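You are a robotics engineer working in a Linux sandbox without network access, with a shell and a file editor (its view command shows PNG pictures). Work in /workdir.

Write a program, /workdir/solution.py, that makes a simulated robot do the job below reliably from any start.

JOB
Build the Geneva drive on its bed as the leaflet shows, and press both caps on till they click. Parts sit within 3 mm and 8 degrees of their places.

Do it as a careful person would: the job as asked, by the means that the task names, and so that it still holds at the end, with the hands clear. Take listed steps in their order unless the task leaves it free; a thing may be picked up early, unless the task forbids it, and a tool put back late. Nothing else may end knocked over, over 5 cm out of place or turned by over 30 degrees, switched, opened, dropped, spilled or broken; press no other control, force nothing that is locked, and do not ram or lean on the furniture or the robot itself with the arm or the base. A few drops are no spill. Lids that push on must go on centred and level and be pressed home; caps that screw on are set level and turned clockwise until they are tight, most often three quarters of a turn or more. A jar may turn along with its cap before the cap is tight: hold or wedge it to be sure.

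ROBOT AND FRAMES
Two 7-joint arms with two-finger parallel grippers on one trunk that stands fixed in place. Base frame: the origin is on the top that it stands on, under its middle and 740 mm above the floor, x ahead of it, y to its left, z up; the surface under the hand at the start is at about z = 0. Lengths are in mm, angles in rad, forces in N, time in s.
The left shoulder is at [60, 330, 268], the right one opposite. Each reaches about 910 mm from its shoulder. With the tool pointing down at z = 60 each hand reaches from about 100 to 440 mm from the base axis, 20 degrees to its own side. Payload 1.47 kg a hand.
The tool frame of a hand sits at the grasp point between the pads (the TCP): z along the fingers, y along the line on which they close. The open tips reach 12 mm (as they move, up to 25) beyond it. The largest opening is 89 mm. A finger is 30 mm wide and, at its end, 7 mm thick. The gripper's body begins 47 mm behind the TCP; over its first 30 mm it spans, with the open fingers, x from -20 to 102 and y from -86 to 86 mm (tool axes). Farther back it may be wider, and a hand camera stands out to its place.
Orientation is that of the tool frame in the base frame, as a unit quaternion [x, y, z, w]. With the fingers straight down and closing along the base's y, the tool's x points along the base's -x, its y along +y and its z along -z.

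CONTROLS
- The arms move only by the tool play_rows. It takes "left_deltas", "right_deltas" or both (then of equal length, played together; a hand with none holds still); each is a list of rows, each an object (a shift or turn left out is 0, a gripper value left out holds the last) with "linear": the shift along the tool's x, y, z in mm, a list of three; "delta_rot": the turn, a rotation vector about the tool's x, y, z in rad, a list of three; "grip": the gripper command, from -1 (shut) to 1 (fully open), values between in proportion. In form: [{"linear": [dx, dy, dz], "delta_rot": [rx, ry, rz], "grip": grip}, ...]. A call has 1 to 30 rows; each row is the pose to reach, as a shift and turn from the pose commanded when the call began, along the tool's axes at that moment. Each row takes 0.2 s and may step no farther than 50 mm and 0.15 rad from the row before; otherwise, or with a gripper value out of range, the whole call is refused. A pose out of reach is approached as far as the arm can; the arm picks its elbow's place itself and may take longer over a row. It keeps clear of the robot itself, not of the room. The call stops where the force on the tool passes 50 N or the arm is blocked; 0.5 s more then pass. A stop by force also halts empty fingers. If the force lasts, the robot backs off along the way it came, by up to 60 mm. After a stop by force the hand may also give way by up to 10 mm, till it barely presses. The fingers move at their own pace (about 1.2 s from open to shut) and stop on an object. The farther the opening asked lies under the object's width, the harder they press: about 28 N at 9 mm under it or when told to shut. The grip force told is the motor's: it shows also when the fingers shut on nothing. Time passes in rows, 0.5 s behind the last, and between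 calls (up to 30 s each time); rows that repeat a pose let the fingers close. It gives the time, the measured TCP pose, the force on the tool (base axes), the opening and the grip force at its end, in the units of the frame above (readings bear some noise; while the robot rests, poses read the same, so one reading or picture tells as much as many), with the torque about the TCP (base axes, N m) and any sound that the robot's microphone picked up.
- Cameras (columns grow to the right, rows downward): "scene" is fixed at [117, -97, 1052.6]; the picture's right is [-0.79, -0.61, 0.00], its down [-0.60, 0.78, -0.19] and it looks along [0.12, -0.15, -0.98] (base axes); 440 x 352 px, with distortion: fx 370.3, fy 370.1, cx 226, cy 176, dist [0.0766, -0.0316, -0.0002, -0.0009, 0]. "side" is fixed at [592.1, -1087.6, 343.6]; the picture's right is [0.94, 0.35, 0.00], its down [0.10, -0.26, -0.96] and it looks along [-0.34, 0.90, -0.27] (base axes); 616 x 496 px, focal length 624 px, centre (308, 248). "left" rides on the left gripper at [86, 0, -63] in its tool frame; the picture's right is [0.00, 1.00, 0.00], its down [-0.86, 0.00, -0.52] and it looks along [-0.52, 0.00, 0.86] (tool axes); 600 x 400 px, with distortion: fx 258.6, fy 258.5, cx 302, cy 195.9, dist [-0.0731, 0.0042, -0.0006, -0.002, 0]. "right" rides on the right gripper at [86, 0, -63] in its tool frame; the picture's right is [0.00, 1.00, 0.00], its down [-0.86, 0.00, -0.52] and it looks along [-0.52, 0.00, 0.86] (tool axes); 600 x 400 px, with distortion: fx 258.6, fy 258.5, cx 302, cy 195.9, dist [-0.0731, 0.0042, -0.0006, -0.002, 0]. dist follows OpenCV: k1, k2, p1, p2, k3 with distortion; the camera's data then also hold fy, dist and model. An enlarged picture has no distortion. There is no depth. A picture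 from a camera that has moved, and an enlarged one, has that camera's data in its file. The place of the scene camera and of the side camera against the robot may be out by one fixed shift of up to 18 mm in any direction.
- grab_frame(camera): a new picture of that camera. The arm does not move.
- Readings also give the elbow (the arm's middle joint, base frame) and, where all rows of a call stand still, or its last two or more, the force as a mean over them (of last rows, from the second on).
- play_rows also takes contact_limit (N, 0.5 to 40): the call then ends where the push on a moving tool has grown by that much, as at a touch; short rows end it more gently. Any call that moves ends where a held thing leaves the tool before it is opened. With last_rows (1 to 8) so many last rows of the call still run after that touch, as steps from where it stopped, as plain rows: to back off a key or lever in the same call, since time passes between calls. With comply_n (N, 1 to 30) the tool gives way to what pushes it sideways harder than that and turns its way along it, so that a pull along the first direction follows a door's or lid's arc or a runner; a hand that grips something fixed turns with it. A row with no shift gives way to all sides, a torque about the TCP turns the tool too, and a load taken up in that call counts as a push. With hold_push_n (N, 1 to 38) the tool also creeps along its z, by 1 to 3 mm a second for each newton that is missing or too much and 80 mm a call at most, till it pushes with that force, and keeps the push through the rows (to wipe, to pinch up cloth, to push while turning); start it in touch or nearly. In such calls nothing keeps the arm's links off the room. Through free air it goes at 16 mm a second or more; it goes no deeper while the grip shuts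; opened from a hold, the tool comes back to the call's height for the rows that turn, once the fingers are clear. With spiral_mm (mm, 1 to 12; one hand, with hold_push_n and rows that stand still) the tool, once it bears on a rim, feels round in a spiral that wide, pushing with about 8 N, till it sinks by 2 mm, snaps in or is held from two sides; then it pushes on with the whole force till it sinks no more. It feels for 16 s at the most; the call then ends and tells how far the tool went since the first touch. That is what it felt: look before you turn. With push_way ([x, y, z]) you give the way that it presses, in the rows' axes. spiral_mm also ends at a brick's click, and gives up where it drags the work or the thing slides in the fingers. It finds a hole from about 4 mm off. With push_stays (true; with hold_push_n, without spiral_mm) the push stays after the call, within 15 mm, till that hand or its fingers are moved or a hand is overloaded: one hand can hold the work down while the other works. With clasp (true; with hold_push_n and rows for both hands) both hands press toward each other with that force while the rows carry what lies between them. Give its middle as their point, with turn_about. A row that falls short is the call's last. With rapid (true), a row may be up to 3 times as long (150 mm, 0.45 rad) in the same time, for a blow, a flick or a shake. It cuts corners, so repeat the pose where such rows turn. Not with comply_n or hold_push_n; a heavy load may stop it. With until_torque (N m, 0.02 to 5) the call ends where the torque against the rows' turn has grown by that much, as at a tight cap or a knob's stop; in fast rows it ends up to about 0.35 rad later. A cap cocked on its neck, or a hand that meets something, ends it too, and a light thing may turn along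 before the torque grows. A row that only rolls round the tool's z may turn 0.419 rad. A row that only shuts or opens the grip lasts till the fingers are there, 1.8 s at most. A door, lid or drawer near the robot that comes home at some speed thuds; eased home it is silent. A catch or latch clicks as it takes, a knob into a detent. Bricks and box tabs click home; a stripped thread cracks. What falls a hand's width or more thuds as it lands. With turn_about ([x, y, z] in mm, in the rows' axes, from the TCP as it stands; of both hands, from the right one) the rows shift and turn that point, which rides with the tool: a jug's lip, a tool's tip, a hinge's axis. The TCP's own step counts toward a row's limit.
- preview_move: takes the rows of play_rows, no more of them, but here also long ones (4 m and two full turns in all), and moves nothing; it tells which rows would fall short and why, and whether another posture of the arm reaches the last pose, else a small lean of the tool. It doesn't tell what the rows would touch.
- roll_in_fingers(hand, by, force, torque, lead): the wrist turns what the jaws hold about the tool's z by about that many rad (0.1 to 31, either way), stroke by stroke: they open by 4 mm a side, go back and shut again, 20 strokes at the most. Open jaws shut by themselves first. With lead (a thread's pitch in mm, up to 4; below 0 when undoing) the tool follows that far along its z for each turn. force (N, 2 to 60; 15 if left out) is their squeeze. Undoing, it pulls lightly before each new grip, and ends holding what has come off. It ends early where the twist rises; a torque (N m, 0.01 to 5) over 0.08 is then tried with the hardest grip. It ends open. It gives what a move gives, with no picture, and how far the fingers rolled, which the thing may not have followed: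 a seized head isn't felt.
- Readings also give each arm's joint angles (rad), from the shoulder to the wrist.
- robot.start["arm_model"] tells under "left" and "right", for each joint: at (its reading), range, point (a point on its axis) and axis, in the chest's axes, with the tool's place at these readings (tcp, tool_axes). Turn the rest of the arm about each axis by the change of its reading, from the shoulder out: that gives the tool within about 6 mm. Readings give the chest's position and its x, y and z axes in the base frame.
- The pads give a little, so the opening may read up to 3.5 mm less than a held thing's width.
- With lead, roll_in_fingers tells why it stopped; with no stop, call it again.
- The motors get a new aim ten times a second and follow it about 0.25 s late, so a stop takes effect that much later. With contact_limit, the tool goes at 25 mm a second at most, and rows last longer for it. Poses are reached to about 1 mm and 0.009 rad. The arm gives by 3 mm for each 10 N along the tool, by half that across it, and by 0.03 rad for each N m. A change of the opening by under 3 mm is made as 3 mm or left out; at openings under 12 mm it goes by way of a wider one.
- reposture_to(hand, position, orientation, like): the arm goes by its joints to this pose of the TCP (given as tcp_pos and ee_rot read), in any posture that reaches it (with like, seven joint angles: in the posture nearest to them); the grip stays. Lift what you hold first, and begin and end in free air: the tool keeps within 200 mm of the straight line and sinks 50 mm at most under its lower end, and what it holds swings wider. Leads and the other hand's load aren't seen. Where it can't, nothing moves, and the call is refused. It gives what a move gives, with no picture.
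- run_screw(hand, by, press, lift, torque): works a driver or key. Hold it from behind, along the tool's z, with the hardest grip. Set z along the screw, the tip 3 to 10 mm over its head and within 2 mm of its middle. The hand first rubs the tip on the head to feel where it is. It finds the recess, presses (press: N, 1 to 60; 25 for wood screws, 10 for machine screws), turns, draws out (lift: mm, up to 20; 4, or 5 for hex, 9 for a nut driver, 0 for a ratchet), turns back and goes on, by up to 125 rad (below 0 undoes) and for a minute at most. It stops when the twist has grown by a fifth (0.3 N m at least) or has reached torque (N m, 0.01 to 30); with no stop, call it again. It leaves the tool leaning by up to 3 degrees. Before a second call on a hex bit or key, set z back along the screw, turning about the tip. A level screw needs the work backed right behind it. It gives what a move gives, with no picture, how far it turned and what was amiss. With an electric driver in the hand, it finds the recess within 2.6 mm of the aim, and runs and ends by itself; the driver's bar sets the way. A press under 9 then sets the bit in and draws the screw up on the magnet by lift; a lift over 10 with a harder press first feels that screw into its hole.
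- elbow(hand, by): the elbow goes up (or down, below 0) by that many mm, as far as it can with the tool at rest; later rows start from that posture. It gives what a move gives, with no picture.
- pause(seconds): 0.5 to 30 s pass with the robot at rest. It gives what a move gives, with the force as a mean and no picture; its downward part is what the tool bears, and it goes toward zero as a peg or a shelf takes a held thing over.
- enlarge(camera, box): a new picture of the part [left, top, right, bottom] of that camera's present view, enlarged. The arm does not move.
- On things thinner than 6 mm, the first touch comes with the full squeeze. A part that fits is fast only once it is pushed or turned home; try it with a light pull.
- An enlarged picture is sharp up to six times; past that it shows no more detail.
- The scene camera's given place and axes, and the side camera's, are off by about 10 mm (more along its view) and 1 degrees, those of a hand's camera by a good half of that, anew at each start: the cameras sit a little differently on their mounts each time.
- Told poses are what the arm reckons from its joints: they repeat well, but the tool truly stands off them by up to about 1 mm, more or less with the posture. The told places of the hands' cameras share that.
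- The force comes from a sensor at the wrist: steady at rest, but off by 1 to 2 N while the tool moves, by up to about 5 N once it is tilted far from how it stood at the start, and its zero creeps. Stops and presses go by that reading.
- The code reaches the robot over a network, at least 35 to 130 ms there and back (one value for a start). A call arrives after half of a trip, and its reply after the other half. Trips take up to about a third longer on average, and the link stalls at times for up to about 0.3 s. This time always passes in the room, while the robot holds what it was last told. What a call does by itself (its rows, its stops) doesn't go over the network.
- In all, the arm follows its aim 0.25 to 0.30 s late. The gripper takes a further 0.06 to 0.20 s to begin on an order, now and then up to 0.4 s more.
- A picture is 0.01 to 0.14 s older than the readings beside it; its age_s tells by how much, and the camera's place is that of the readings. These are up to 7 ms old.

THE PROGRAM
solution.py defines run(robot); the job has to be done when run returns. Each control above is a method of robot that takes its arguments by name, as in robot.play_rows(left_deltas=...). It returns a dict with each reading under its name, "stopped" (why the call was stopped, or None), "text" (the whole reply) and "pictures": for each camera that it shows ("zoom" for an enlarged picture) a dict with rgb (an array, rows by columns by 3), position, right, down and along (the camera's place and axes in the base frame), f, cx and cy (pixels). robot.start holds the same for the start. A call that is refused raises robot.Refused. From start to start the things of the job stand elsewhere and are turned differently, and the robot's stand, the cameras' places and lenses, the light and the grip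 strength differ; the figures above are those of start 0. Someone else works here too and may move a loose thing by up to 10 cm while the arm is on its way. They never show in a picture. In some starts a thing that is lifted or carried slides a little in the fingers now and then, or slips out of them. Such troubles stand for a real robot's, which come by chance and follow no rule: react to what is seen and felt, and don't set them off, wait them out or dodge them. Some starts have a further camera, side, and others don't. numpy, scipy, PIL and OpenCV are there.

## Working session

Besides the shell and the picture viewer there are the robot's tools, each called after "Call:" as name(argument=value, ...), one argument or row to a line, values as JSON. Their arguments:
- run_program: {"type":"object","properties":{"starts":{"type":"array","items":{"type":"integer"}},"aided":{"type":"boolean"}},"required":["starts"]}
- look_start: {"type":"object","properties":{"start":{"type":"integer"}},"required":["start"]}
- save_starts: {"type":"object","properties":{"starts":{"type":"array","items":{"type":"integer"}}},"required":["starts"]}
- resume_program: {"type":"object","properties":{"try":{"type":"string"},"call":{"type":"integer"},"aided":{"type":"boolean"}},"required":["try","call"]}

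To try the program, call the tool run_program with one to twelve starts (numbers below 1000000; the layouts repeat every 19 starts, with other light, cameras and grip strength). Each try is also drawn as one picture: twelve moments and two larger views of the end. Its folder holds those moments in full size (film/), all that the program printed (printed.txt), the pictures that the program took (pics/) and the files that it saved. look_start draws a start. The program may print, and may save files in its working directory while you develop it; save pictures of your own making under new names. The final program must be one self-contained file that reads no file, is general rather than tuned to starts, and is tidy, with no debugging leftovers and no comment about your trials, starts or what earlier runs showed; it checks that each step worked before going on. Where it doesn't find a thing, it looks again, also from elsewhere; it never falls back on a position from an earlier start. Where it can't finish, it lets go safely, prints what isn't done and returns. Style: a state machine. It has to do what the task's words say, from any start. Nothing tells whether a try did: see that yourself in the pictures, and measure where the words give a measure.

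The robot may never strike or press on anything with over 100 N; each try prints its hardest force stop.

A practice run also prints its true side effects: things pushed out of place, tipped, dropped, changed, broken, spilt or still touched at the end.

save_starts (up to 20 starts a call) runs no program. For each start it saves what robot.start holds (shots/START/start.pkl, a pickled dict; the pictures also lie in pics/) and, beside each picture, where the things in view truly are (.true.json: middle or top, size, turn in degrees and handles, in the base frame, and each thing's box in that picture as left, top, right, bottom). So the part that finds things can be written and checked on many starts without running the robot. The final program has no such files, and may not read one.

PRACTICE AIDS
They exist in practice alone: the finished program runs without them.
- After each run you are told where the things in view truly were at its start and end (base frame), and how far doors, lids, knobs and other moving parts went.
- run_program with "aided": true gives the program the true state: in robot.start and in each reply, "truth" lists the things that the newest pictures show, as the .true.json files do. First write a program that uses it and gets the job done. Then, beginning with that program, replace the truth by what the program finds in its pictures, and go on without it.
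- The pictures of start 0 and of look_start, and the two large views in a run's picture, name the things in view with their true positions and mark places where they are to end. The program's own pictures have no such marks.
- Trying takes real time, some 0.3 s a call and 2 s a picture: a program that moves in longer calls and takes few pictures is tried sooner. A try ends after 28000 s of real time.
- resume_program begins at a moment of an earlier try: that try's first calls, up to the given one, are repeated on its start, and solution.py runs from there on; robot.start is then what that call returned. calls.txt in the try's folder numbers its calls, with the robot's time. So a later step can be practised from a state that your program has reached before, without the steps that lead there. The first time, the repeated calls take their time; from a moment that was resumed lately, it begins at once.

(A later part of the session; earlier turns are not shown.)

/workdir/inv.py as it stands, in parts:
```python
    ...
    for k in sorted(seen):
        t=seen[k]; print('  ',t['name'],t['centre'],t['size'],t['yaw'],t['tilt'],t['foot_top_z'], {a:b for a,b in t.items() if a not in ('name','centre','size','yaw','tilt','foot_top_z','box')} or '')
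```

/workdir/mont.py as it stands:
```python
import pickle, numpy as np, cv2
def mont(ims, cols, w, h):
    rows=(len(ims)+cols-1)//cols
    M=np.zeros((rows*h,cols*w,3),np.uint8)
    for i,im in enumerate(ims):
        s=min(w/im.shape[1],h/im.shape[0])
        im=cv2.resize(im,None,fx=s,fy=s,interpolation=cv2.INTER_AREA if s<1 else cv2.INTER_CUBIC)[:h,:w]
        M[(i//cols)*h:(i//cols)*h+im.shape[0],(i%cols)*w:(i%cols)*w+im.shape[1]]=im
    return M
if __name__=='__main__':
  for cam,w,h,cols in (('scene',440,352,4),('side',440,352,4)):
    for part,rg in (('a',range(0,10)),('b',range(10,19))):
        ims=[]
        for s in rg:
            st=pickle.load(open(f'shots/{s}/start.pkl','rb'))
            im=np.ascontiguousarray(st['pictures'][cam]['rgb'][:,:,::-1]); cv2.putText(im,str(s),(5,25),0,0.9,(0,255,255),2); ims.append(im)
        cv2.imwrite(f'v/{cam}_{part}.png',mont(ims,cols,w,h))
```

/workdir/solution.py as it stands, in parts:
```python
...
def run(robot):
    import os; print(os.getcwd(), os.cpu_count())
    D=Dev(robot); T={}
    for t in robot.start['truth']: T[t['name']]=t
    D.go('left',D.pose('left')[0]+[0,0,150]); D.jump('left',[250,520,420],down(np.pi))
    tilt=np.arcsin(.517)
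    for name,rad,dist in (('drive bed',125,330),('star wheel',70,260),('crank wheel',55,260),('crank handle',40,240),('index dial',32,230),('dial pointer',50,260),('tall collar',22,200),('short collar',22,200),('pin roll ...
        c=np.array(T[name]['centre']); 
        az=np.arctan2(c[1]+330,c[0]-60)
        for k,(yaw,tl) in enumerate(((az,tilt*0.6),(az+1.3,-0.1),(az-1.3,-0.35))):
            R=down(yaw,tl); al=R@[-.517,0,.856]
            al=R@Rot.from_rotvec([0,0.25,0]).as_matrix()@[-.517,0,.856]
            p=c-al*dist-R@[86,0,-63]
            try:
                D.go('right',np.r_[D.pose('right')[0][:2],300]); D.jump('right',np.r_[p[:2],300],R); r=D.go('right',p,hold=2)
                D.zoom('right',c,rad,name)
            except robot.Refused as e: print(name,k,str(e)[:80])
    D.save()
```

View /workdir/v/z.png

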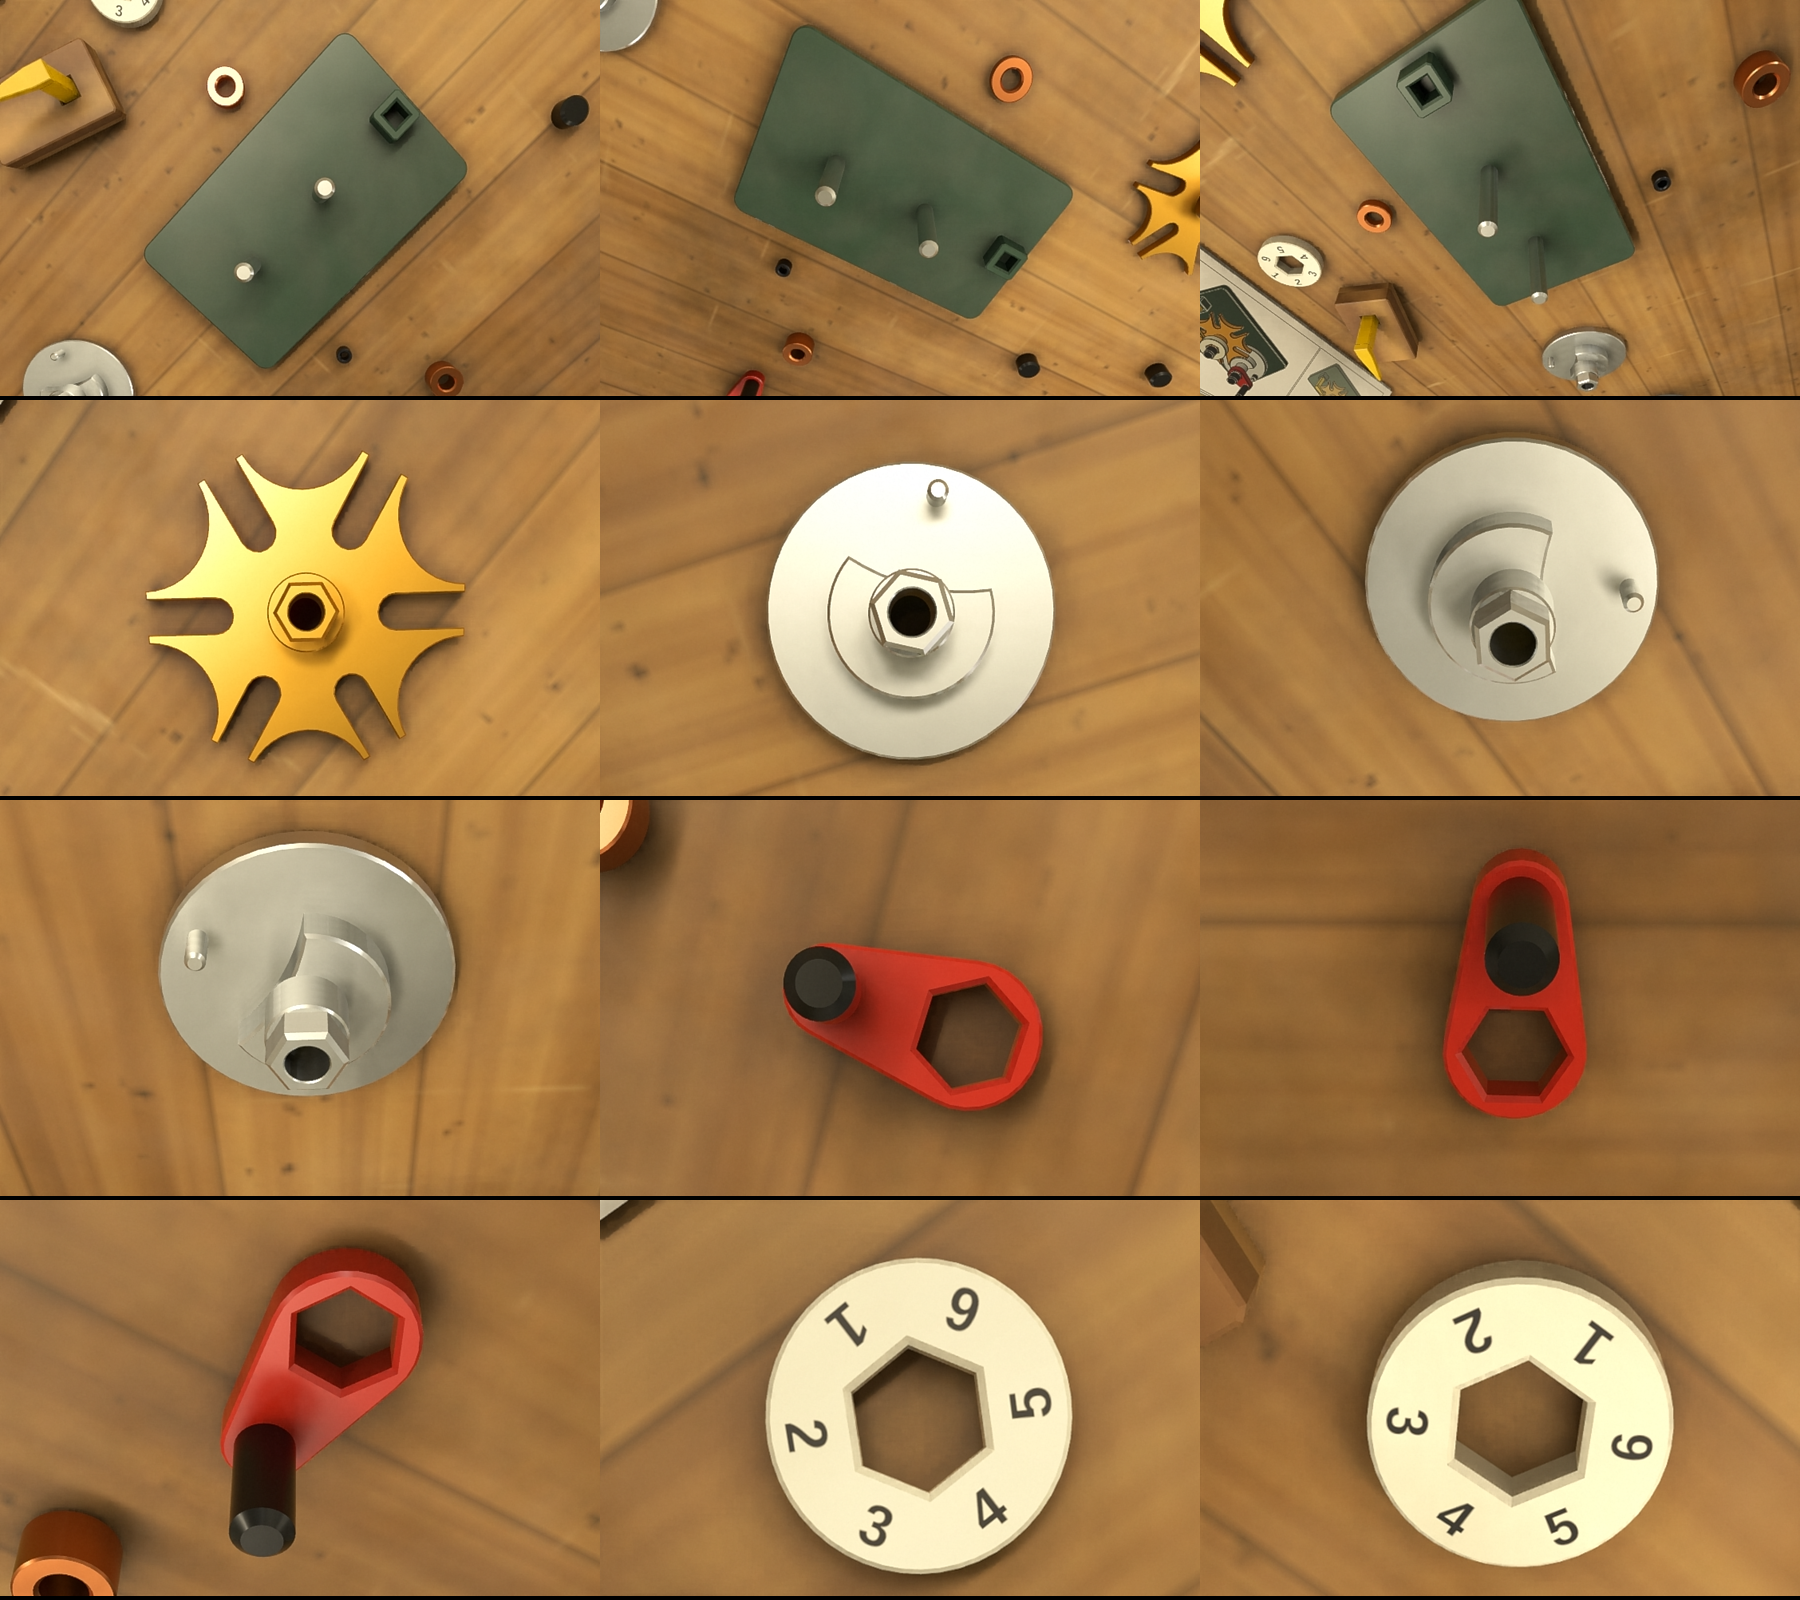

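View /workdir/v/z2.png

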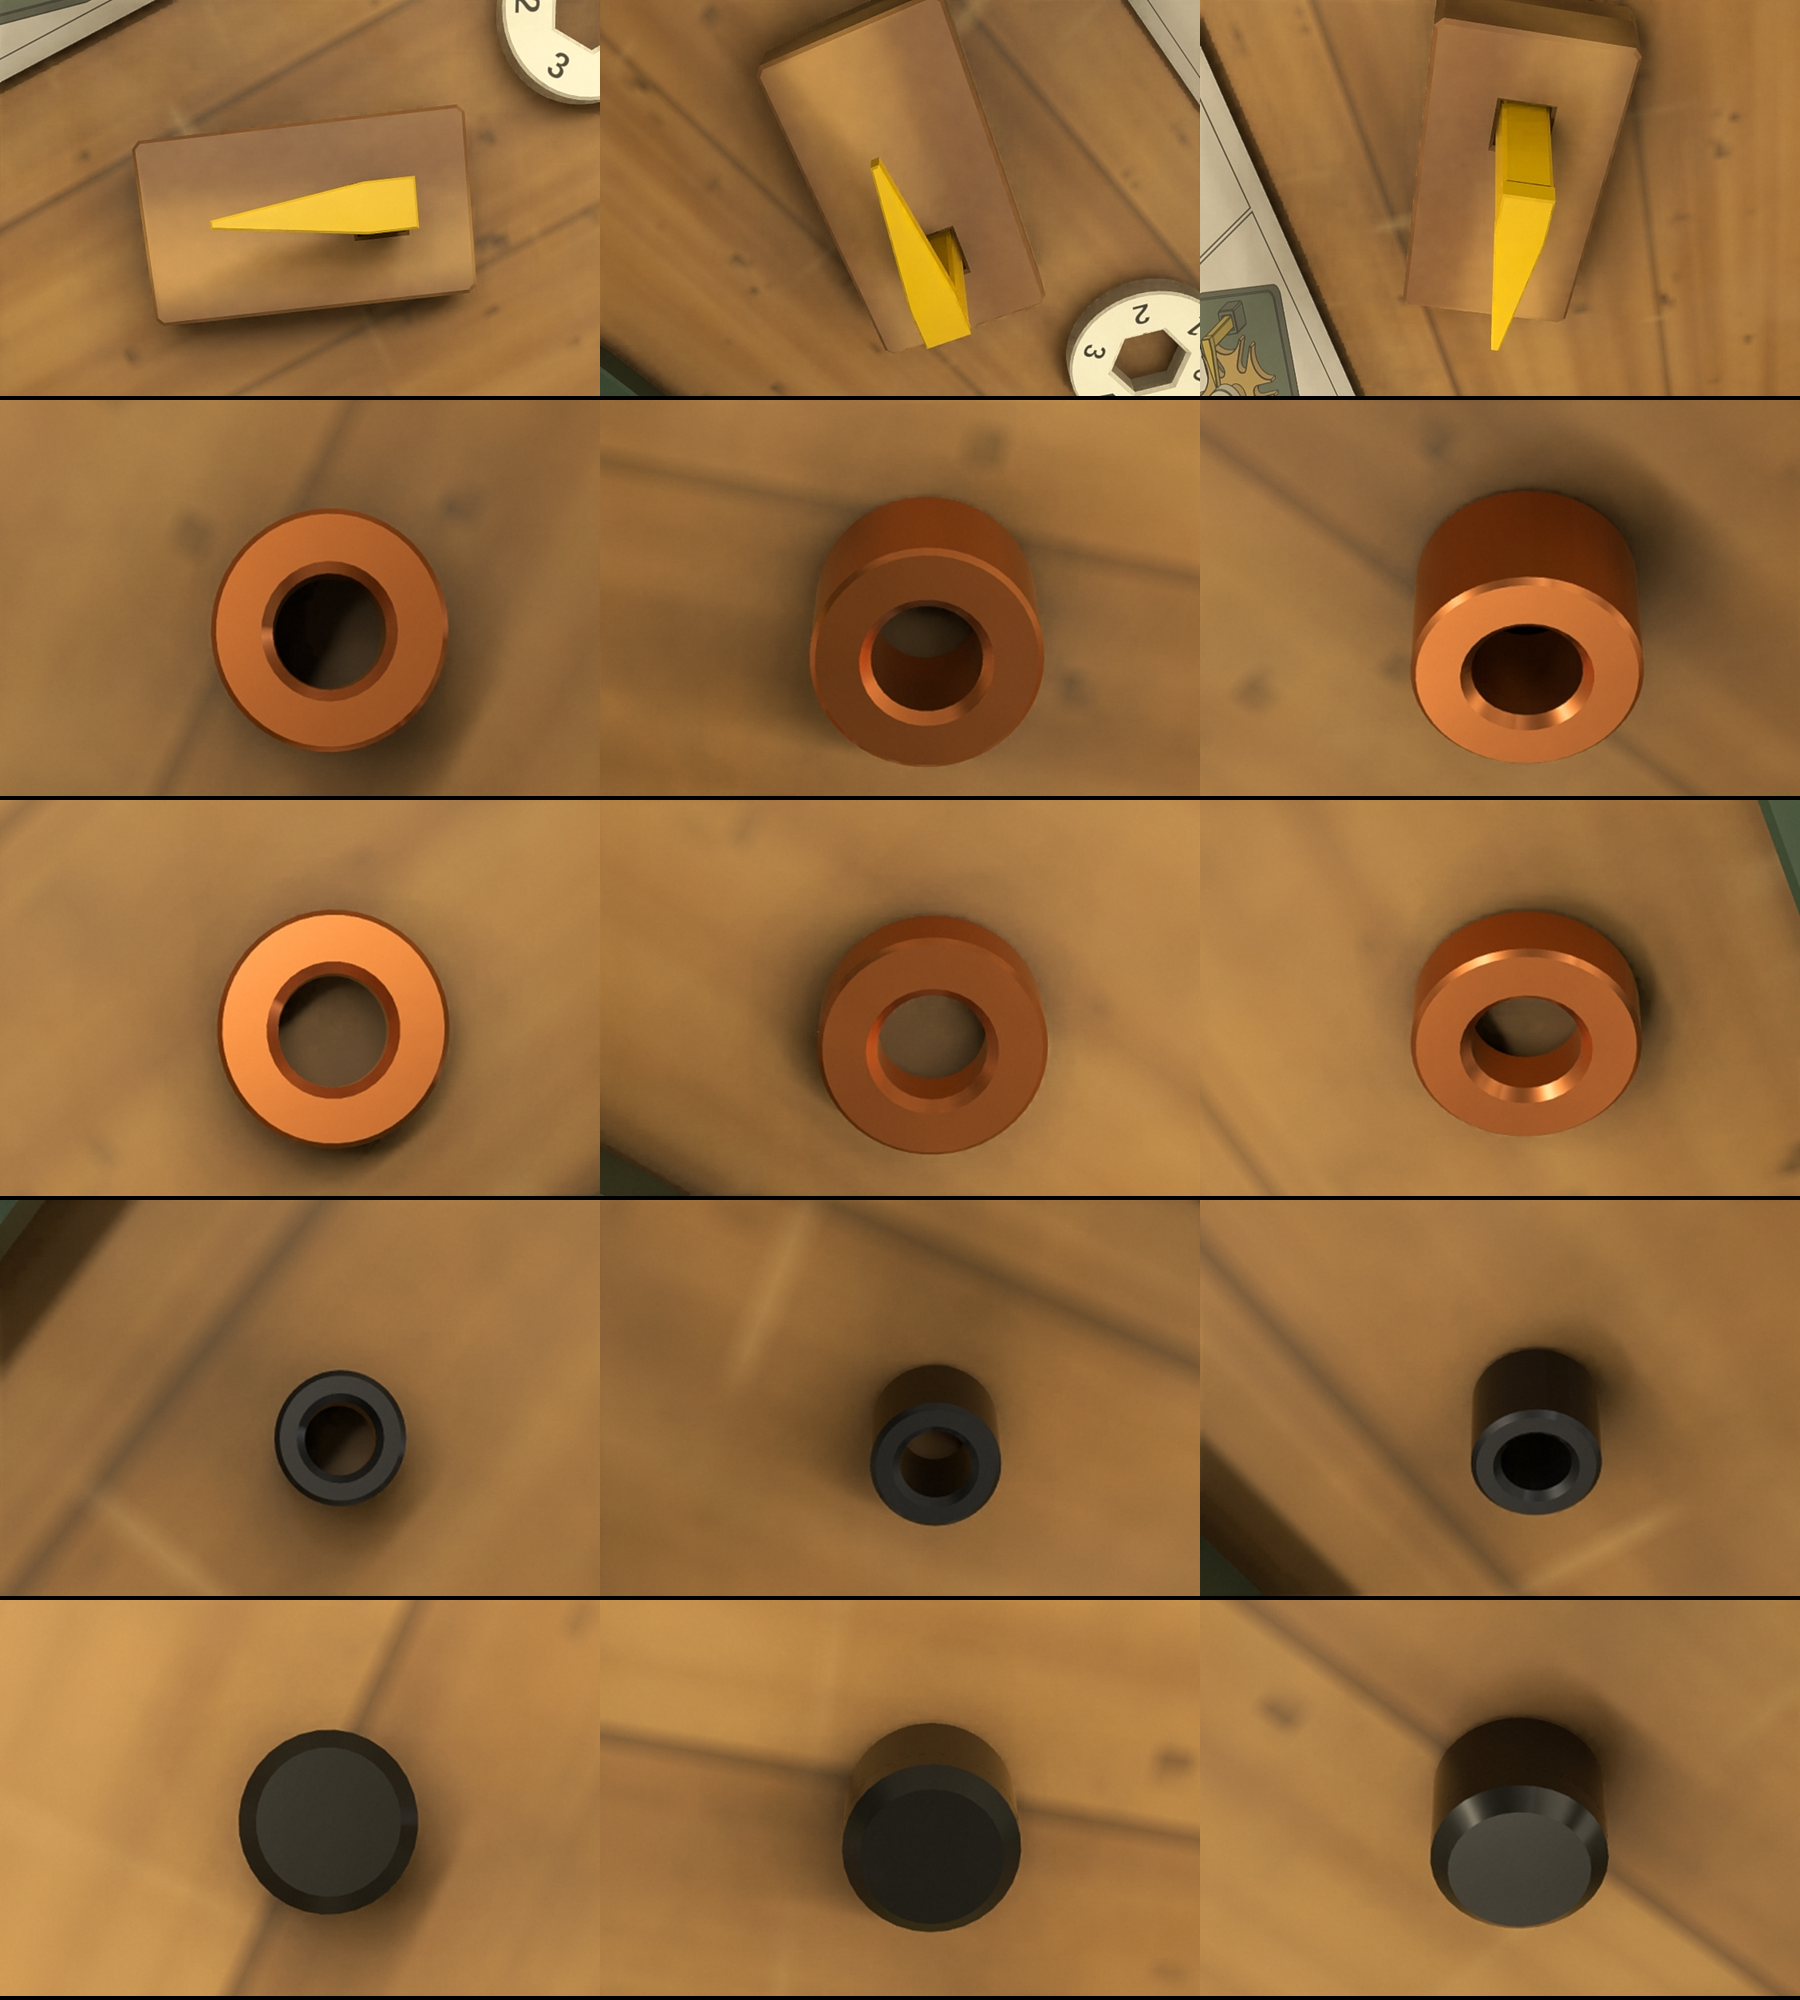

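View /workdir/runs/005_start18/film.png

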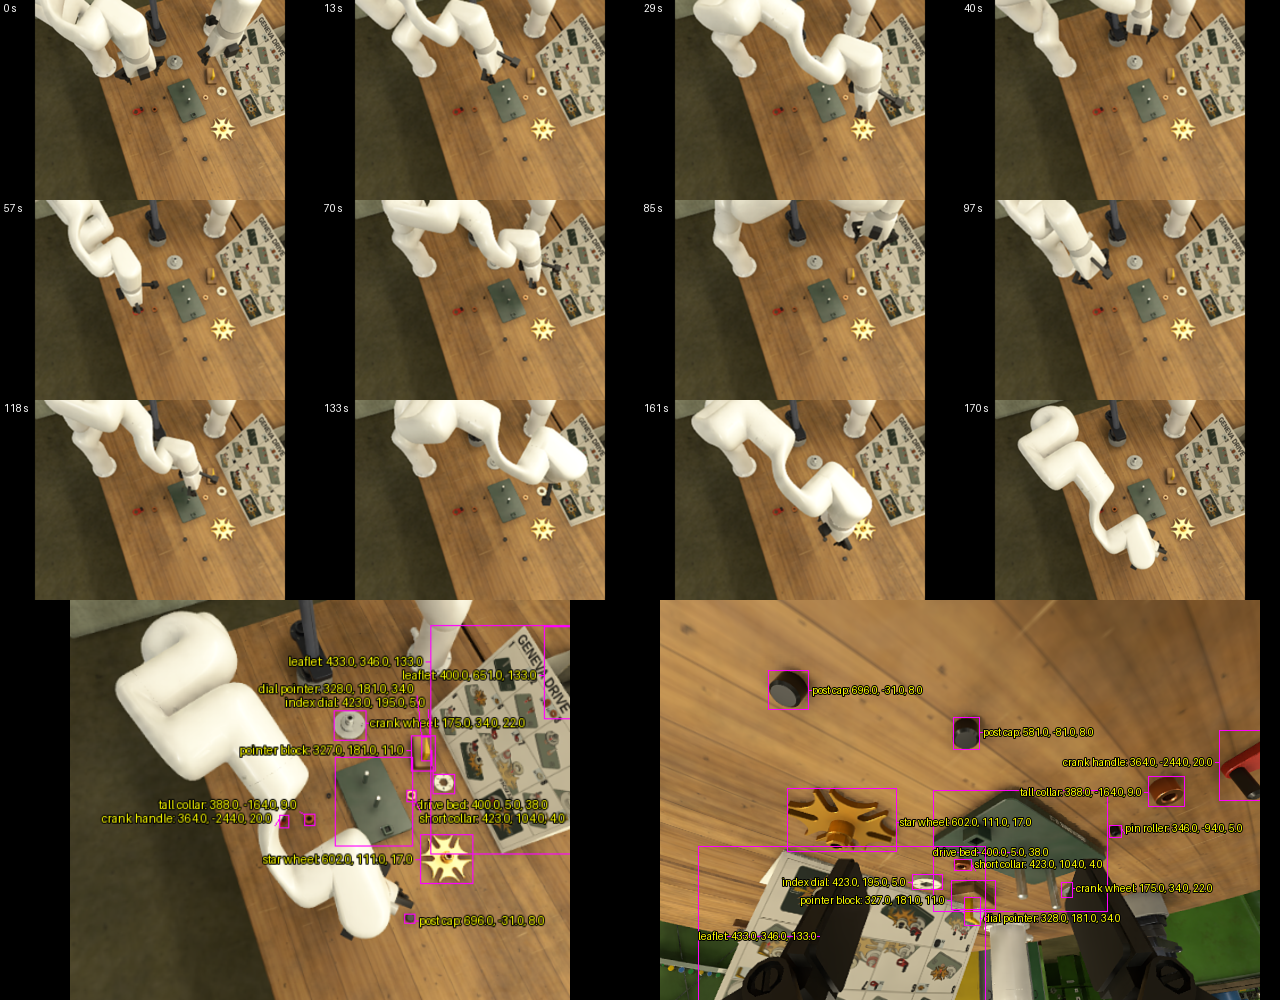

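```bash
cd /workdir; mkdir -p src
python3 - <<'E'
import pickle, numpy as np
from scipy.spatial.transform import Rotation as Rot
np.set_printoptions(precision=4, suppress=True, linewidth=200)
for s in (0,1,2,3,7,10,14):
    st=pickle.load(open(f'shots/{s}/start.pkl','rb'))
    for h in ('left','right'):
        c=st['pictures'][h]; R=Rot.from_quat(st[h+'_ee_rot']).as_matrix()
        print(s,h,(R.T@(c['position']-st[h+'_tcp_pos'])).round(1),R.T@c['along'],c['f'],c['cx'],c['cy'],c['rgb'].shape, st['pictures']['scene']['rgb'].shape, st['pictures']['scene']['f'], np.array(st['arm_model'][h]['point'][0]), st['chest position'])
E
```

```text
0 left [ 86.4  -0.4 -62.9] [-0.5175 -0.0003  0.8557] 258.6 302.0 195.9 (400, 600, 3) (352, 440, 3) 370.3 [ 60. 330.   0.] [-0.1, -0.0, 268.0]
0 right [ 86.   -0.5 -62.9] [-0.5179 -0.0005  0.8554] 258.6 302.0 195.9 (400, 600, 3) (352, 440, 3) 370.3 [  60. -330.    0.] [-0.1, -0.0, 268.0]
1 left [ 86.4  -0.4 -62.8] [-0.5179 -0.0014  0.8555] 258.6 302.0 195.9 (400, 600, 3) (352, 440, 3) 335.5 [ 60. 330.   0.] [0.0, 0.0, 268.1]
1 right [ 85.7  -0.5 -63.2] [-0.517  -0.0017  0.856 ] 258.6 302.0 195.9 (400, 600, 3) (352, 440, 3) 335.5 [  60. -330.    0.] [0.0, 0.0, 268.1]
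2 left [ 86.4  -0.7 -63. ] [-0.5168 -0.0002  0.8562] 258.6 302.0 195.9 (400, 600, 3) (352, 440, 3) 457.6 [ 60. 330.   0.] [0.1, -0.1, 267.8]
2 right [ 83.5  -0.4 -59.3] [-0.5166  0.0008  0.8562] 258.6 302.0 195.9 (400, 600, 3) (352, 440, 3) 457.6 [  60. -330.    0.] [0.1, -0.1, 267.8]
3 left [ 86.3  -0.5 -63.2] [-0.5157  0.0006  0.8568] 258.6 302.0 195.9 (400, 600, 3) (352, 440, 3) 429.8 [ 60. 330.   0.] [0.1, 0.1, 268.1]
3 right [ 85.7  -0.2 -63. ] [-0.5158  0.0004  0.8567] 258.6 302.0 195.9 (400, 600, 3) (352, 440, 3) 429.8 [  60. -330.    0.] [0.1, 0.1, 268.1]
7 left [ 86.4  -0.4 -63.2] [-0.5165  0.      0.8563] 258.6 302.0 195.9 (400, 600, 3) (352, 440, 3) 468.6 [ 60. 330.   0.] [0.2, -0.0, 268.0]
7 right [ 85.7  -0.3 -63.2] [-0.516  -0.0009  0.8566] 258.6 302.0 195.9 (400, 600, 3) (352, 440, 3) 468.6 [  60. -330.    0.] [0.2, -0.0, 268.0]
10 left [ 86.5  -0.6 -62.9] [-0.5169  0.0006  0.8561] 258.6 302.0 195.9 (400, 600, 3) (352, 440, 3) 403.3 [ 60. 330.   0.] [0.1, 0.0, 268.2]
10 right [ 85.8  -0.6 -62.6] [-0.5164 -0.0007  0.8563] 258.6 302.0 195.9 (400, 600, 3) (352, 440, 3) 403.3 [  60. -330.    0.] [0.1, 0.0, 268.2]
14 left [ 86.5  -0.8 -63.2] [-0.5165  0.0015  0.8562] 258.6 302.0 195.9 (400, 600, 3) (352, 440, 3) 363.2 [ 60. 330.   0.] [0.0, 0.1, 268.0]
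14 right [ 86.   -0.4 -63. ] [-0.517   0.0011  0.8561] 258.6 302.0 195.9 (400, 600, 3) (352, 440, 3) 363.2 [  60. -330.    0.] [0.0, 0.1, 268.0]
```

```bash
cd /workdir; python3 - <<'E'
import pickle, numpy as np
from scipy.spatial.transform import Rotation as Rot
np.set_printoptions(precision=3, suppress=True, linewidth=200)
for s in range(19):
    st=pickle.load(open(f'shots/{s}/start.pkl','rb')); o=[]
    for h in ('left','right'):
        c=st['pictures'][h]; R=Rot.from_quat(st[h+'_ee_rot']).as_matrix()
        o+=[(R.T@(c['position']-st[h+'_tcp_pos'])).round(1),np.array(st[h+'_joint angles']).round(1)]
    print(s,*o)
E
cat > src/10_shapes.py <<'E'
# ------------------------------------------------------------------ poses


def frame(position, rotation=np.eye(3)):
    pose = np.eye(4)
    pose[:3, :3], pose[:3, 3] = rotation, position
    return pose


def spin(vector):
    return cv2.Rodrigues(np.asarray(vector, float))[0]


def rotvec(rotation):
    return Rotation.from_matrix(rotation[:3, :3]).as_rotvec()


def flat(x=0.0, y=0.0, z=0.0, yaw=0.0):
    return frame((x, y, z), spin((0, 0, yaw)))


def apply(pose, points):
    return np.asarray(points, float) @ pose[:3, :3].T + pose[:3, 3]


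def shifted(pose, by):
    return frame(pose[:3, 3] + by, pose[:3, :3])


def yaw_of(pose):
    return np.arctan2(pose[1, 0], pose[0, 0])


def wrap(angle, period=TAU):
    return (angle + period / 2) % period - period / 2


def unit(vectors):
    return vectors / np.maximum(norm(vectors, axis=-1, keepdims=True), 1e-9)


def pointing_down(yaw, tilt=0.0):
    """Tool axes with the camera's side toward yaw; tilt swings the fingers toward that side."""
    return spin((0, 0, yaw)) @ np.diag([1.0, -1.0, -1.0]) @ spin((0, tilt, 0))


# ------------------------------------------------------------------ shapes


def arc(x, y, radius, start, end, step=0.13):
    angles = np.linspace(start, end, int(abs(end - start) / step) + 2)
    return np.c_[x + radius * np.cos(angles), y + radius * np.sin(angles)]


def circle(radius, x=0.0, y=0.0):
    return arc(x, y, radius, 0, TAU, min(0.2, 0.5 / radius ** 0.5))[:-1]


def hexagon(flats):
    angles = np.arange(6) * TAU / 6 + TAU / 12
    return flats / 3 ** 0.5 * np.c_[np.cos(angles), np.sin(angles)]


def rectangle(length, width, x=0.0, y=0.0, corner=0.0):
    signs = np.array([(1, 1), (-1, 1), (-1, -1), (1, -1)])
    centres = signs * (length / 2 - corner, width / 2 - corner) + (x, y)
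    if not corner:
        return centres
    return np.vstack([arc(*c, corner, k * TAU / 4, (k + 1) * TAU / 4, 0.3) for k, c in enumerate(centres)])


def offset(polygon, distance):
    """A counter-clockwise polygon grown by distance."""
    along = unit(np.roll(polygon, -1, 0) - polygon)
    after = np.c_[along[:, 1], -along[:, 0]]
    before = np.roll(after, 1, 0)
    return polygon + distance * (after + before) / (1 + (after * before).sum(1, keepdims=True))


class Prism:
    """An outline drawn up from z0 to z1, with a bevelled top and perhaps a bevelled hole."""

    def __init__(self, outline, z0, z1, bevel=0.0, hole=None, hole_bevel=0.0):
        self.outline, self.z0, self.z1 = np.asarray(outline, float), z0, z1
        self.walls = [(self.outline, bevel)] + ([] if hole is None else [(hole[::-1], hole_bevel)])
        self.low = np.r_[self.outline.min(0) - 1, z0]
        self.high = np.r_[self.outline.max(0) + 1, z1]
        self.cell = max(0.1, (self.high - self.low)[:2].max() / 600)
        solid = np.zeros(np.ceil((self.high - self.low)[1::-1] / self.cell).astype(int) + 1, np.uint8)
        self.ceiling = np.full(solid.shape, z1, np.float32)
        for k, (wall, size) in enumerate(self.walls):
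            solid[:] = k
            cv2.fillPoly(solid, [np.round((wall - self.low[:2]) / self.cell * 16).astype(np.int32)], 1 - k, shift=4)
            depth = (cv2.distanceTransform(solid, cv2.DIST_L2, 5) - 1.5) * self.cell
            self.ceiling = np.minimum(self.ceiling, np.where(depth > 0.1, z1 - size + depth, -np.inf))

    def contains(self, points):
        cells = np.round((points[..., :2] - self.low[:2]) / self.cell).astype(int)
        columns = np.clip(cells[..., 0], 0, self.ceiling.shape[1] - 1)
        rows = np.clip(cells[..., 1], 0, self.ceiling.shape[0] - 1)
        return (points[..., 2] > self.z0) & (points[..., 2] < self.ceiling[rows, columns] - 0.15)

    def hides(self, points, eye):
        rays = eye - points
        rays[np.abs(rays) < 1e-9] = 1e-9
        first, second = (self.low - points) / rays, (self.high - points) / rays
        enter = np.maximum(np.minimum(first, second).max(1), 0)
        leave = np.minimum(np.maximum(first, second).min(1), 1)
        hit = enter < leave
        steps = enter[hit, None] + (leave - enter)[hit, None] * np.linspace(0.02, 0.98, 16)
        hit[hit] = self.contains(points[hit, None] + steps[..., None] * rays[hit, None]).any(1)
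        return hit

    def edges(self, eye):
        """End points of the creases and outlines that face the eye."""
        found = []
        for wall, bevel in self.walls:
            along = unit(np.roll(wall, -1, 0) - wall)
            ahead = ((eye[:2] - wall) * np.c_[along[:, 1], -along[:, 0]]).sum(1)
            side, top = ahead > 0, np.full(len(wall), eye[2] > self.z1)
            slope = ahead + eye[2] - self.z1 + bevel > 0
            rings = [(wall, self.z0, side), (wall, self.z1 - bevel, side | (slope if bevel else top))]
            if bevel:
                rings.append((offset(wall, -bevel), self.z1, slope | top))
            for ring, z, seen in rings:
                points = np.c_[ring, np.full(len(ring), z)]
                found.append(np.stack([points, np.roll(points, -1, 0)], 1)[seen])
            sharp = (along * np.roll(along, 1, 0)).sum(1) < 0.85
            corners = wall[(side != np.roll(side, 1)) | (side & sharp)]
            found.append(np.stack([np.c_[corners, np.full(len(corners), z)] for z in (self.z0, self.z1 - bevel)], 1))
        return np.concatenate(found)


class Shape:
    """A rigid thing made of prisms; its frame lies at its foot, on the axis of its bore or stem."""

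    def __init__(self, *prisms):
        self.prisms = prisms
        self.corners = np.vstack([np.c_[p.outline, np.full(len(p.outline), z)] for p in prisms for z in (p.z0, p.z1)])
        self.middle = (self.corners.min(0) + self.corners.max(0)) / 2
        self.radius = norm(self.corners - self.middle, axis=1).max()

    def hides(self, points, eye):
        return np.any([p.hides(points, eye) for p in self.prisms], axis=0)

    def edge_points(self, eye, spacing):
        """Evenly spaced points on the edges seen from the eye, with the edges' directions."""
        ends = np.concatenate([p.edges(eye) for p in self.prisms])
        spans = ends[:, 1] - ends[:, 0]
        lengths = norm(spans, axis=1)
        run = np.cumsum(lengths)
        at = np.arange(spacing / 2, run[-1], spacing)
        index = np.searchsorted(run, at)
        points = ends[index, 1] - spans[index] * ((run[index] - at) / lengths[index])[:, None]
        seen = ~self.hides(points, eye)
        return points[seen], unit(spans[index])[seen]
E
cat > src/00_head.py <<'E'
"""Builds the Geneva drive on its bed."""

import cv2
import numpy as np
from numpy.linalg import inv, norm
from scipy.spatial.transform import Rotation

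TAU = 2 * np.pi


E
cat > src/15_parts.py <<'E'


def star_outline(pitch=70.0, tip=60.6, slot=6.4, root=35.0, lock=25.6):
    """Six slots, with an arc between each two that rests against the crank's lock disc."""
    lock_end = np.arccos((pitch ** 2 + lock ** 2 - tip ** 2) / (2 * pitch * lock))
    end = (tip ** 2 - slot ** 2) ** 0.5
    finger = np.vstack([[(end, -slot)], arc(root, 0, slot, -TAU / 4, -3 * TAU / 4, 0.3), [(end, slot)]])
    sector = np.vstack([arc(pitch, 0, lock, np.pi + lock_end, np.pi - lock_end), finger @ spin((0, 0, TAU / 12))[:2, :2].T])
    return np.vstack([sector @ spin((0, 0, k * TAU / 6))[:2, :2].T for k in range(6)])


def lock_outline(radius=25.0, pitch=70.0, cut=61.5):
    """The lock disc, cut away on the pin's side."""
    at_disc = np.arccos((pitch ** 2 + radius ** 2 - cut ** 2) / (2 * pitch * radius))
    at_cut = np.arcsin(radius * np.sin(at_disc) / cut)
    return np.vstack([arc(0, 0, radius, np.pi + at_disc, 3 * np.pi - at_disc),
                      arc(-pitch, 0, cut, at_cut, -at_cut, 0.05)[1:-1]])


def collar(height):
    return Shape(Prism(circle(13), 0, height, 0.6, circle(6.2), 1.4))


BED = Shape(Prism(rectangle(212, 130, corner=10), 0, 12, 1.0),
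            Prism(circle(6, -56), 12, 76, 1.5), Prism(circle(6, 14), 12, 76, 1.5),
            Prism(rectangle(22, 22, 88), 12, 26, 0.6, rectangle(12.4, 12.4, 88), 1.4))
SHORT_COLLAR, TALL_COLLAR = collar(8), collar(17)
CRANK = Shape(Prism(circle(44), 0, 8, 0.8), Prism(lock_outline(), 8, 18, 0.6), Prism(circle(3, -35), 8, 19, 0.8),
              Prism(circle(13), 8, 33, 0.6), Prism(hexagon(20), 33, 43, 1.0, circle(6.2)))
ROLLER = Shape(Prism(circle(6), 0, 10, 0.6, circle(3.2), 0.8))
STAR = Shape(Prism(star_outline(), 0, 8, 0.6), Prism(circle(14), 8, 24, 0.6), Prism(hexagon(20), 24, 34, 1.0, circle(6.2)))
HANDLE = Shape(Prism(np.vstack([arc(0, 0, 16, -1.76, 1.76), arc(-32, 0, 10, 1.76, TAU - 1.76)]), 0, 10, 0.8, hexagon(20.4), 1.2),
               Prism(circle(7, -32), 10, 40, 2.5))
DIAL = Shape(Prism(circle(25), 0, 10, 0.8, hexagon(20.4), 1.2))
POINTER = Shape(Prism(rectangle(12, 12), 0, 46), Prism([(6, 6), (-6, 6), (-43, 1), (-43, -1), (-6, -6), (6, -6)], 46, 51, 0.5))
BLOCK = Shape(Prism(rectangle(90, 50, -17), 0, 22, 1.0))
CAP = Shape(Prism(circle(10), 0, 15, 2.0))
E
cat > src/20_vision.py <<'E'


# ------------------------------------------------------------------ pictures


class View:
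    """A picture without distortion and the camera that took it."""

    def __init__(self, rgb, pose, f, centre):
        self.rgb, self.pose, self.f, self.centre = rgb, pose, f, np.asarray(centre, float)
        self.size = np.array(rgb.shape[1::-1])
        self.tone = cv2.GaussianBlur(np.log(rgb.astype(np.float32) + 20), (0, 0), 1.0)

    @property
    def eye(self):
        return self.pose[:3, 3]

    def project(self, points):
        local = (points - self.eye) @ self.pose[:3, :3]
        return self.centre + self.f * local[..., :2] / np.maximum(local[..., 2:], 1.0)

    def scale(self, point):
        """Pixels to the millimetre at a point."""
        return self.f / max((point - self.eye) @ self.pose[:3, 2], 1.0)

    def on_plane(self, pixels, z):
        rays = np.c_[(np.atleast_2d(pixels) - self.centre) / self.f, np.ones(len(np.atleast_2d(pixels)))] @ self.pose[:3, :3].T
        return self.eye + rays * (self.eye[2] - z) / np.maximum(-rays[:, 2:], 1e-3)

    def shows(self, pixels, margin=2):
        return ((pixels >= margin) & (pixels < self.size - 1 - margin)).all(-1)

    def edges(self, shape, pose, spacing, others=()):
        """World points, pixels and unit image normals on the visible edges of a shape."""
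        points, along = shape.edge_points(apply(inv(pose), self.eye), spacing / self.scale(apply(pose, shape.middle)))
        points, along = apply(pose, points), along @ pose[:3, :3].T
        pixels = self.project(points)
        tangent = self.project(points + 0.1 * along) - pixels
        seen = self.shows(pixels) & (norm(tangent, axis=1) > 0.02 * self.scale(pose[:3, 3]))
        for other, at in others:
            back = inv(at)
            seen[seen] = ~other.hides(apply(back, points[seen]), apply(back, self.eye))
        return points[seen], pixels[seen], unit(tangent[seen])[:, ::-1] * (1, -1)

    def contrast(self, pixels, normals, reach):
        """Edge strength, from 0 to 1, at every half pixel along the normals."""
        steps = np.arange(-2 * reach - 1, 2 * reach + 2) / 2
        total = 0
        for aside in (-1.5, 0, 1.5):
            at = (pixels + aside * normals[:, ::-1] * (1, -1))[:, None] + steps[:, None] * normals[:, None]
            total = total + cv2.remap(self.tone, at.astype(np.float32), None, cv2.INTER_LINEAR, borderMode=cv2.BORDER_REPLICATE)
        return steps[1:-1], norm(total[:, 2:] - total[:, :-2], axis=2) / 3

    def peaks(self, pixels, normals, reach):
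        """Offsets along the normals at which edges lie, and how clear each is."""
        steps, slope = self.contrast(pixels, normals, reach)
        left, middle, right = slope[:, :-2], slope[:, 1:-1], slope[:, 2:]
        peak = (middle > left) & (middle >= right)
        fine = np.where(peak, 0.25 * (left - right) / np.minimum(left + right - 2 * middle, -1e-6), 0)
        return steps[1:-1] + fine, peak * middle ** 2 / (middle ** 2 + 0.05 ** 2)
E
cat > build.sh <<'E'
#!/bin/sh
cd /workdir; cat src/*.py > solution.py; cp solution.py sol.py
E
chmod +x build.sh; ./build.sh
cat > dev/util.py <<'E'
import sys; sys.path.insert(0,'/workdir')
import pickle, cv2, numpy as np, time
from sol import *
from mont import mont
np.set_printoptions(precision=2, suppress=True, linewidth=200)
def mkview(z):
    U,_,Vt=np.linalg.svd(np.array([z['right'],z['down'],z['along']]).T)
    return View(z['rgb'],frame(z['position'],U@Vt),z['f'],(z['cx'],z['cy']))
def draw(v,items,k=1,others=()):
    im=cv2.resize(np.ascontiguousarray(v.rgb[:,:,::-1]),None,fx=k,fy=k,interpolation=cv2.INTER_CUBIC)
    for sh,pose in items:
        _,px,_=v.edges(sh,pose,4,[o for o in list(items)+list(others) if o[1] is not pose])
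        for p in px: cv2.circle(im,tuple(np.round(((p+.5)*k-.5)*16).astype(int)),12,(0,255,0) if sh is not BED else (255,0,255),-1,cv2.LINE_AA,4)
    return im
SH={'drive bed':BED,'short collar':SHORT_COLLAR,'tall collar':TALL_COLLAR,'crank wheel':CRANK,'pin roller':ROLLER,'star wheel':STAR,'crank handle':HANDLE,'index dial':DIAL,'dial pointer':POINTER,'post cap':CAP,'pointer block':BLOCK}
def truepose(t,sh=None):
    sh=sh or SH[t['name']]; p=flat(0,0,0,np.radians(t['yaw']))
    p[:3,3]=np.array(t['centre'])-p[:3,:3]@sh.middle; p[2,3]=t['foot_top_z'][0]; return p
E
cat > dev/g1.py <<'E'
from util import *
P=pickle.load(open('runs/005_start18/pics.pkl','rb'))
ims=[]
for i in (0,2,3,4,6,7,9,10,12):
    z=P[i]; v=mkview(z); t=[t for t in z['truth'] if t['name']==z['tag']][0]
    ims.append(draw(v,[(SH[t['name']],truepose(t))]))
cv2.imwrite('v/z.png',mont(ims,3,600,400))
E
PYTHONPATH=dev python3 dev/g1.py
```

```text
0 [ 86.4  -0.4 -62.9] [ 0.7  0.3  0.1  1.7 -0.   1.2 -2.3] [ 86.   -0.5 -62.9] [-1.1 -0.4  0.5  2.   0.2  1.4  2.6]
1 [ 86.4  -0.4 -62.8] [ 0.5  0.2  0.2  1.6 -0.   1.3 -2.4] [ 85.7  -0.5 -63.2] [-1.1 -0.4  0.5  2.2  0.2  1.3  2.5]
2 [ 86.4  -0.7 -63. ] [ 0.8  0.1  0.1  1.8 -0.   1.3 -2.3] [ 83.5  -0.4 -59.3] [-1.  -0.4  0.4  2.2  0.2  1.4  2.4]
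3 [ 86.3  -0.5 -63.2] [ 0.5  0.2  0.2  1.7 -0.   1.2 -2.4] [ 85.7  -0.2 -63. ] [-0.9 -0.9  0.5  2.6  0.4  1.4  2.5]
4 [ 86.8  -0.6 -62.8] [ 1.3 -0.5 -0.8  2.2 -0.3  1.3 -2.5] [ 85.9  -0.4 -63. ] [ 1.  -0.3 -0.3  2.1 -0.1  1.4 -2.4]
5 [ 86.7  -0.9 -62.9] [ 0.7  0.3  0.1  1.5 -0.   1.3 -2.3] [ 86.1  -0.3 -63. ] [-1.  -0.4  0.3  2.1  0.1  1.4  2.4]
6 [ 86.6  -0.7 -63.1] [ 0.4  0.1  0.3  1.7 -0.   1.3 -2.5] [ 85.5  -0.2 -63. ] [-1.3 -0.3  0.8  2.1  0.2  1.3  2.6]
7 [ 86.4  -0.4 -63.2] [ 1.1 -0.4 -0.4  2.  -0.1  1.5 -2.4] [ 85.7  -0.3 -63.2] [ 1.1 -0.6 -0.4  2.1 -0.2  1.6 -2.4]
8 [ 86.7  -0.6 -63. ] [ 0.7 -0.3 -0.3  2.3 -0.1  1.2 -2.7] [ 85.6  -0.1 -63. ] [ 1.1 -0.5 -0.4  2.1 -0.2  1.4 -2.4]
9 [ 86.6  -0.5 -62.9] [ 0.6  0.2  0.2  1.6 -0.   1.3 -2.4] [ 89.5  -0.4 -60.7] [-1.2 -0.4  0.8  2.2  0.3  1.2  2.6]
10 [ 86.5  -0.6 -62.9] [ 0.8 -0.4 -0.4  2.2 -0.2  1.4 -2.7] [ 85.8  -0.6 -62.6] [ 1.5 -0.3 -0.9  2.1 -0.3  1.2 -2.5]
11 [ 85.4  -0.5 -61.1] [ 1.1 -0.5 -0.4  2.1 -0.2  1.5 -2.4] [ 85.9  -0.2 -62.7] [ 1.1 -0.4 -0.4  2.1 -0.2  1.4 -2.4]
12 [ 86.7  -0.4 -63. ] [ 0.4  0.2  0.3  1.6 -0.1  1.4 -2.4] [ 85.9  -0.2 -63.1] [-1.1 -0.4  0.4  2.   0.2  1.5  2.4]
13 [ 86.5  -0.3 -63.3] [ 0.7  0.   0.1  1.8 -0.   1.3 -2.3] [ 85.9  -0.2 -63. ] [-1.1 -0.3  0.7  2.2  0.2  1.2  2.6]
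14 [ 86.5  -0.8 -63.2] [ 0.8  0.1  0.1  1.8 -0.   1.3 -2.3] [ 86.   -0.4 -63. ] [-0.7  0.8  1.1  1.4 -0.7  1.4 -2.8]
15 [ 86.4  -0.6 -62.8] [ 0.8 -0.3 -0.2  2.1 -0.   1.3 -2.5] [ 86.1  -0.7 -62.9] [ 1.2 -0.6 -0.9  2.2 -0.5  1.4 -2.6]
16 [ 86.5  -0.6 -63.1] [ 1.1 -0.5 -0.4  2.1 -0.2  1.5 -2.4] [ 86.1  -0.2 -63. ] [ 1.  -0.5 -0.4  2.1 -0.2  1.5 -2.4]
17 [ 86.3  -0.6 -62.9] [ 1.1 -0.4 -0.4  2.2 -0.2  1.4 -2.4] [ 85.9  -0.5 -63.1] [ 1.5 -0.5 -0.9  2.1 -0.4  1.4 -2.4]
18 [ 86.5  -0.3 -62.8] [ 0.8 -0.3 -0.2  2.  -0.   1.4 -2.5] [ 86.   -0.3 -63. ] [ 1.1 -0.6 -0.4  2.2 -0.2  1.5 -2.4]Traceback (most recent call last):
  File "/workdir/dev/g1.py", line 1, in <module>
    from util import *
  File "/workdir/dev/util.py", line 2, in <module>
    import pickle, cv2, numpy as np, time
ModuleNotFoundError: No module named 'cv2'
```

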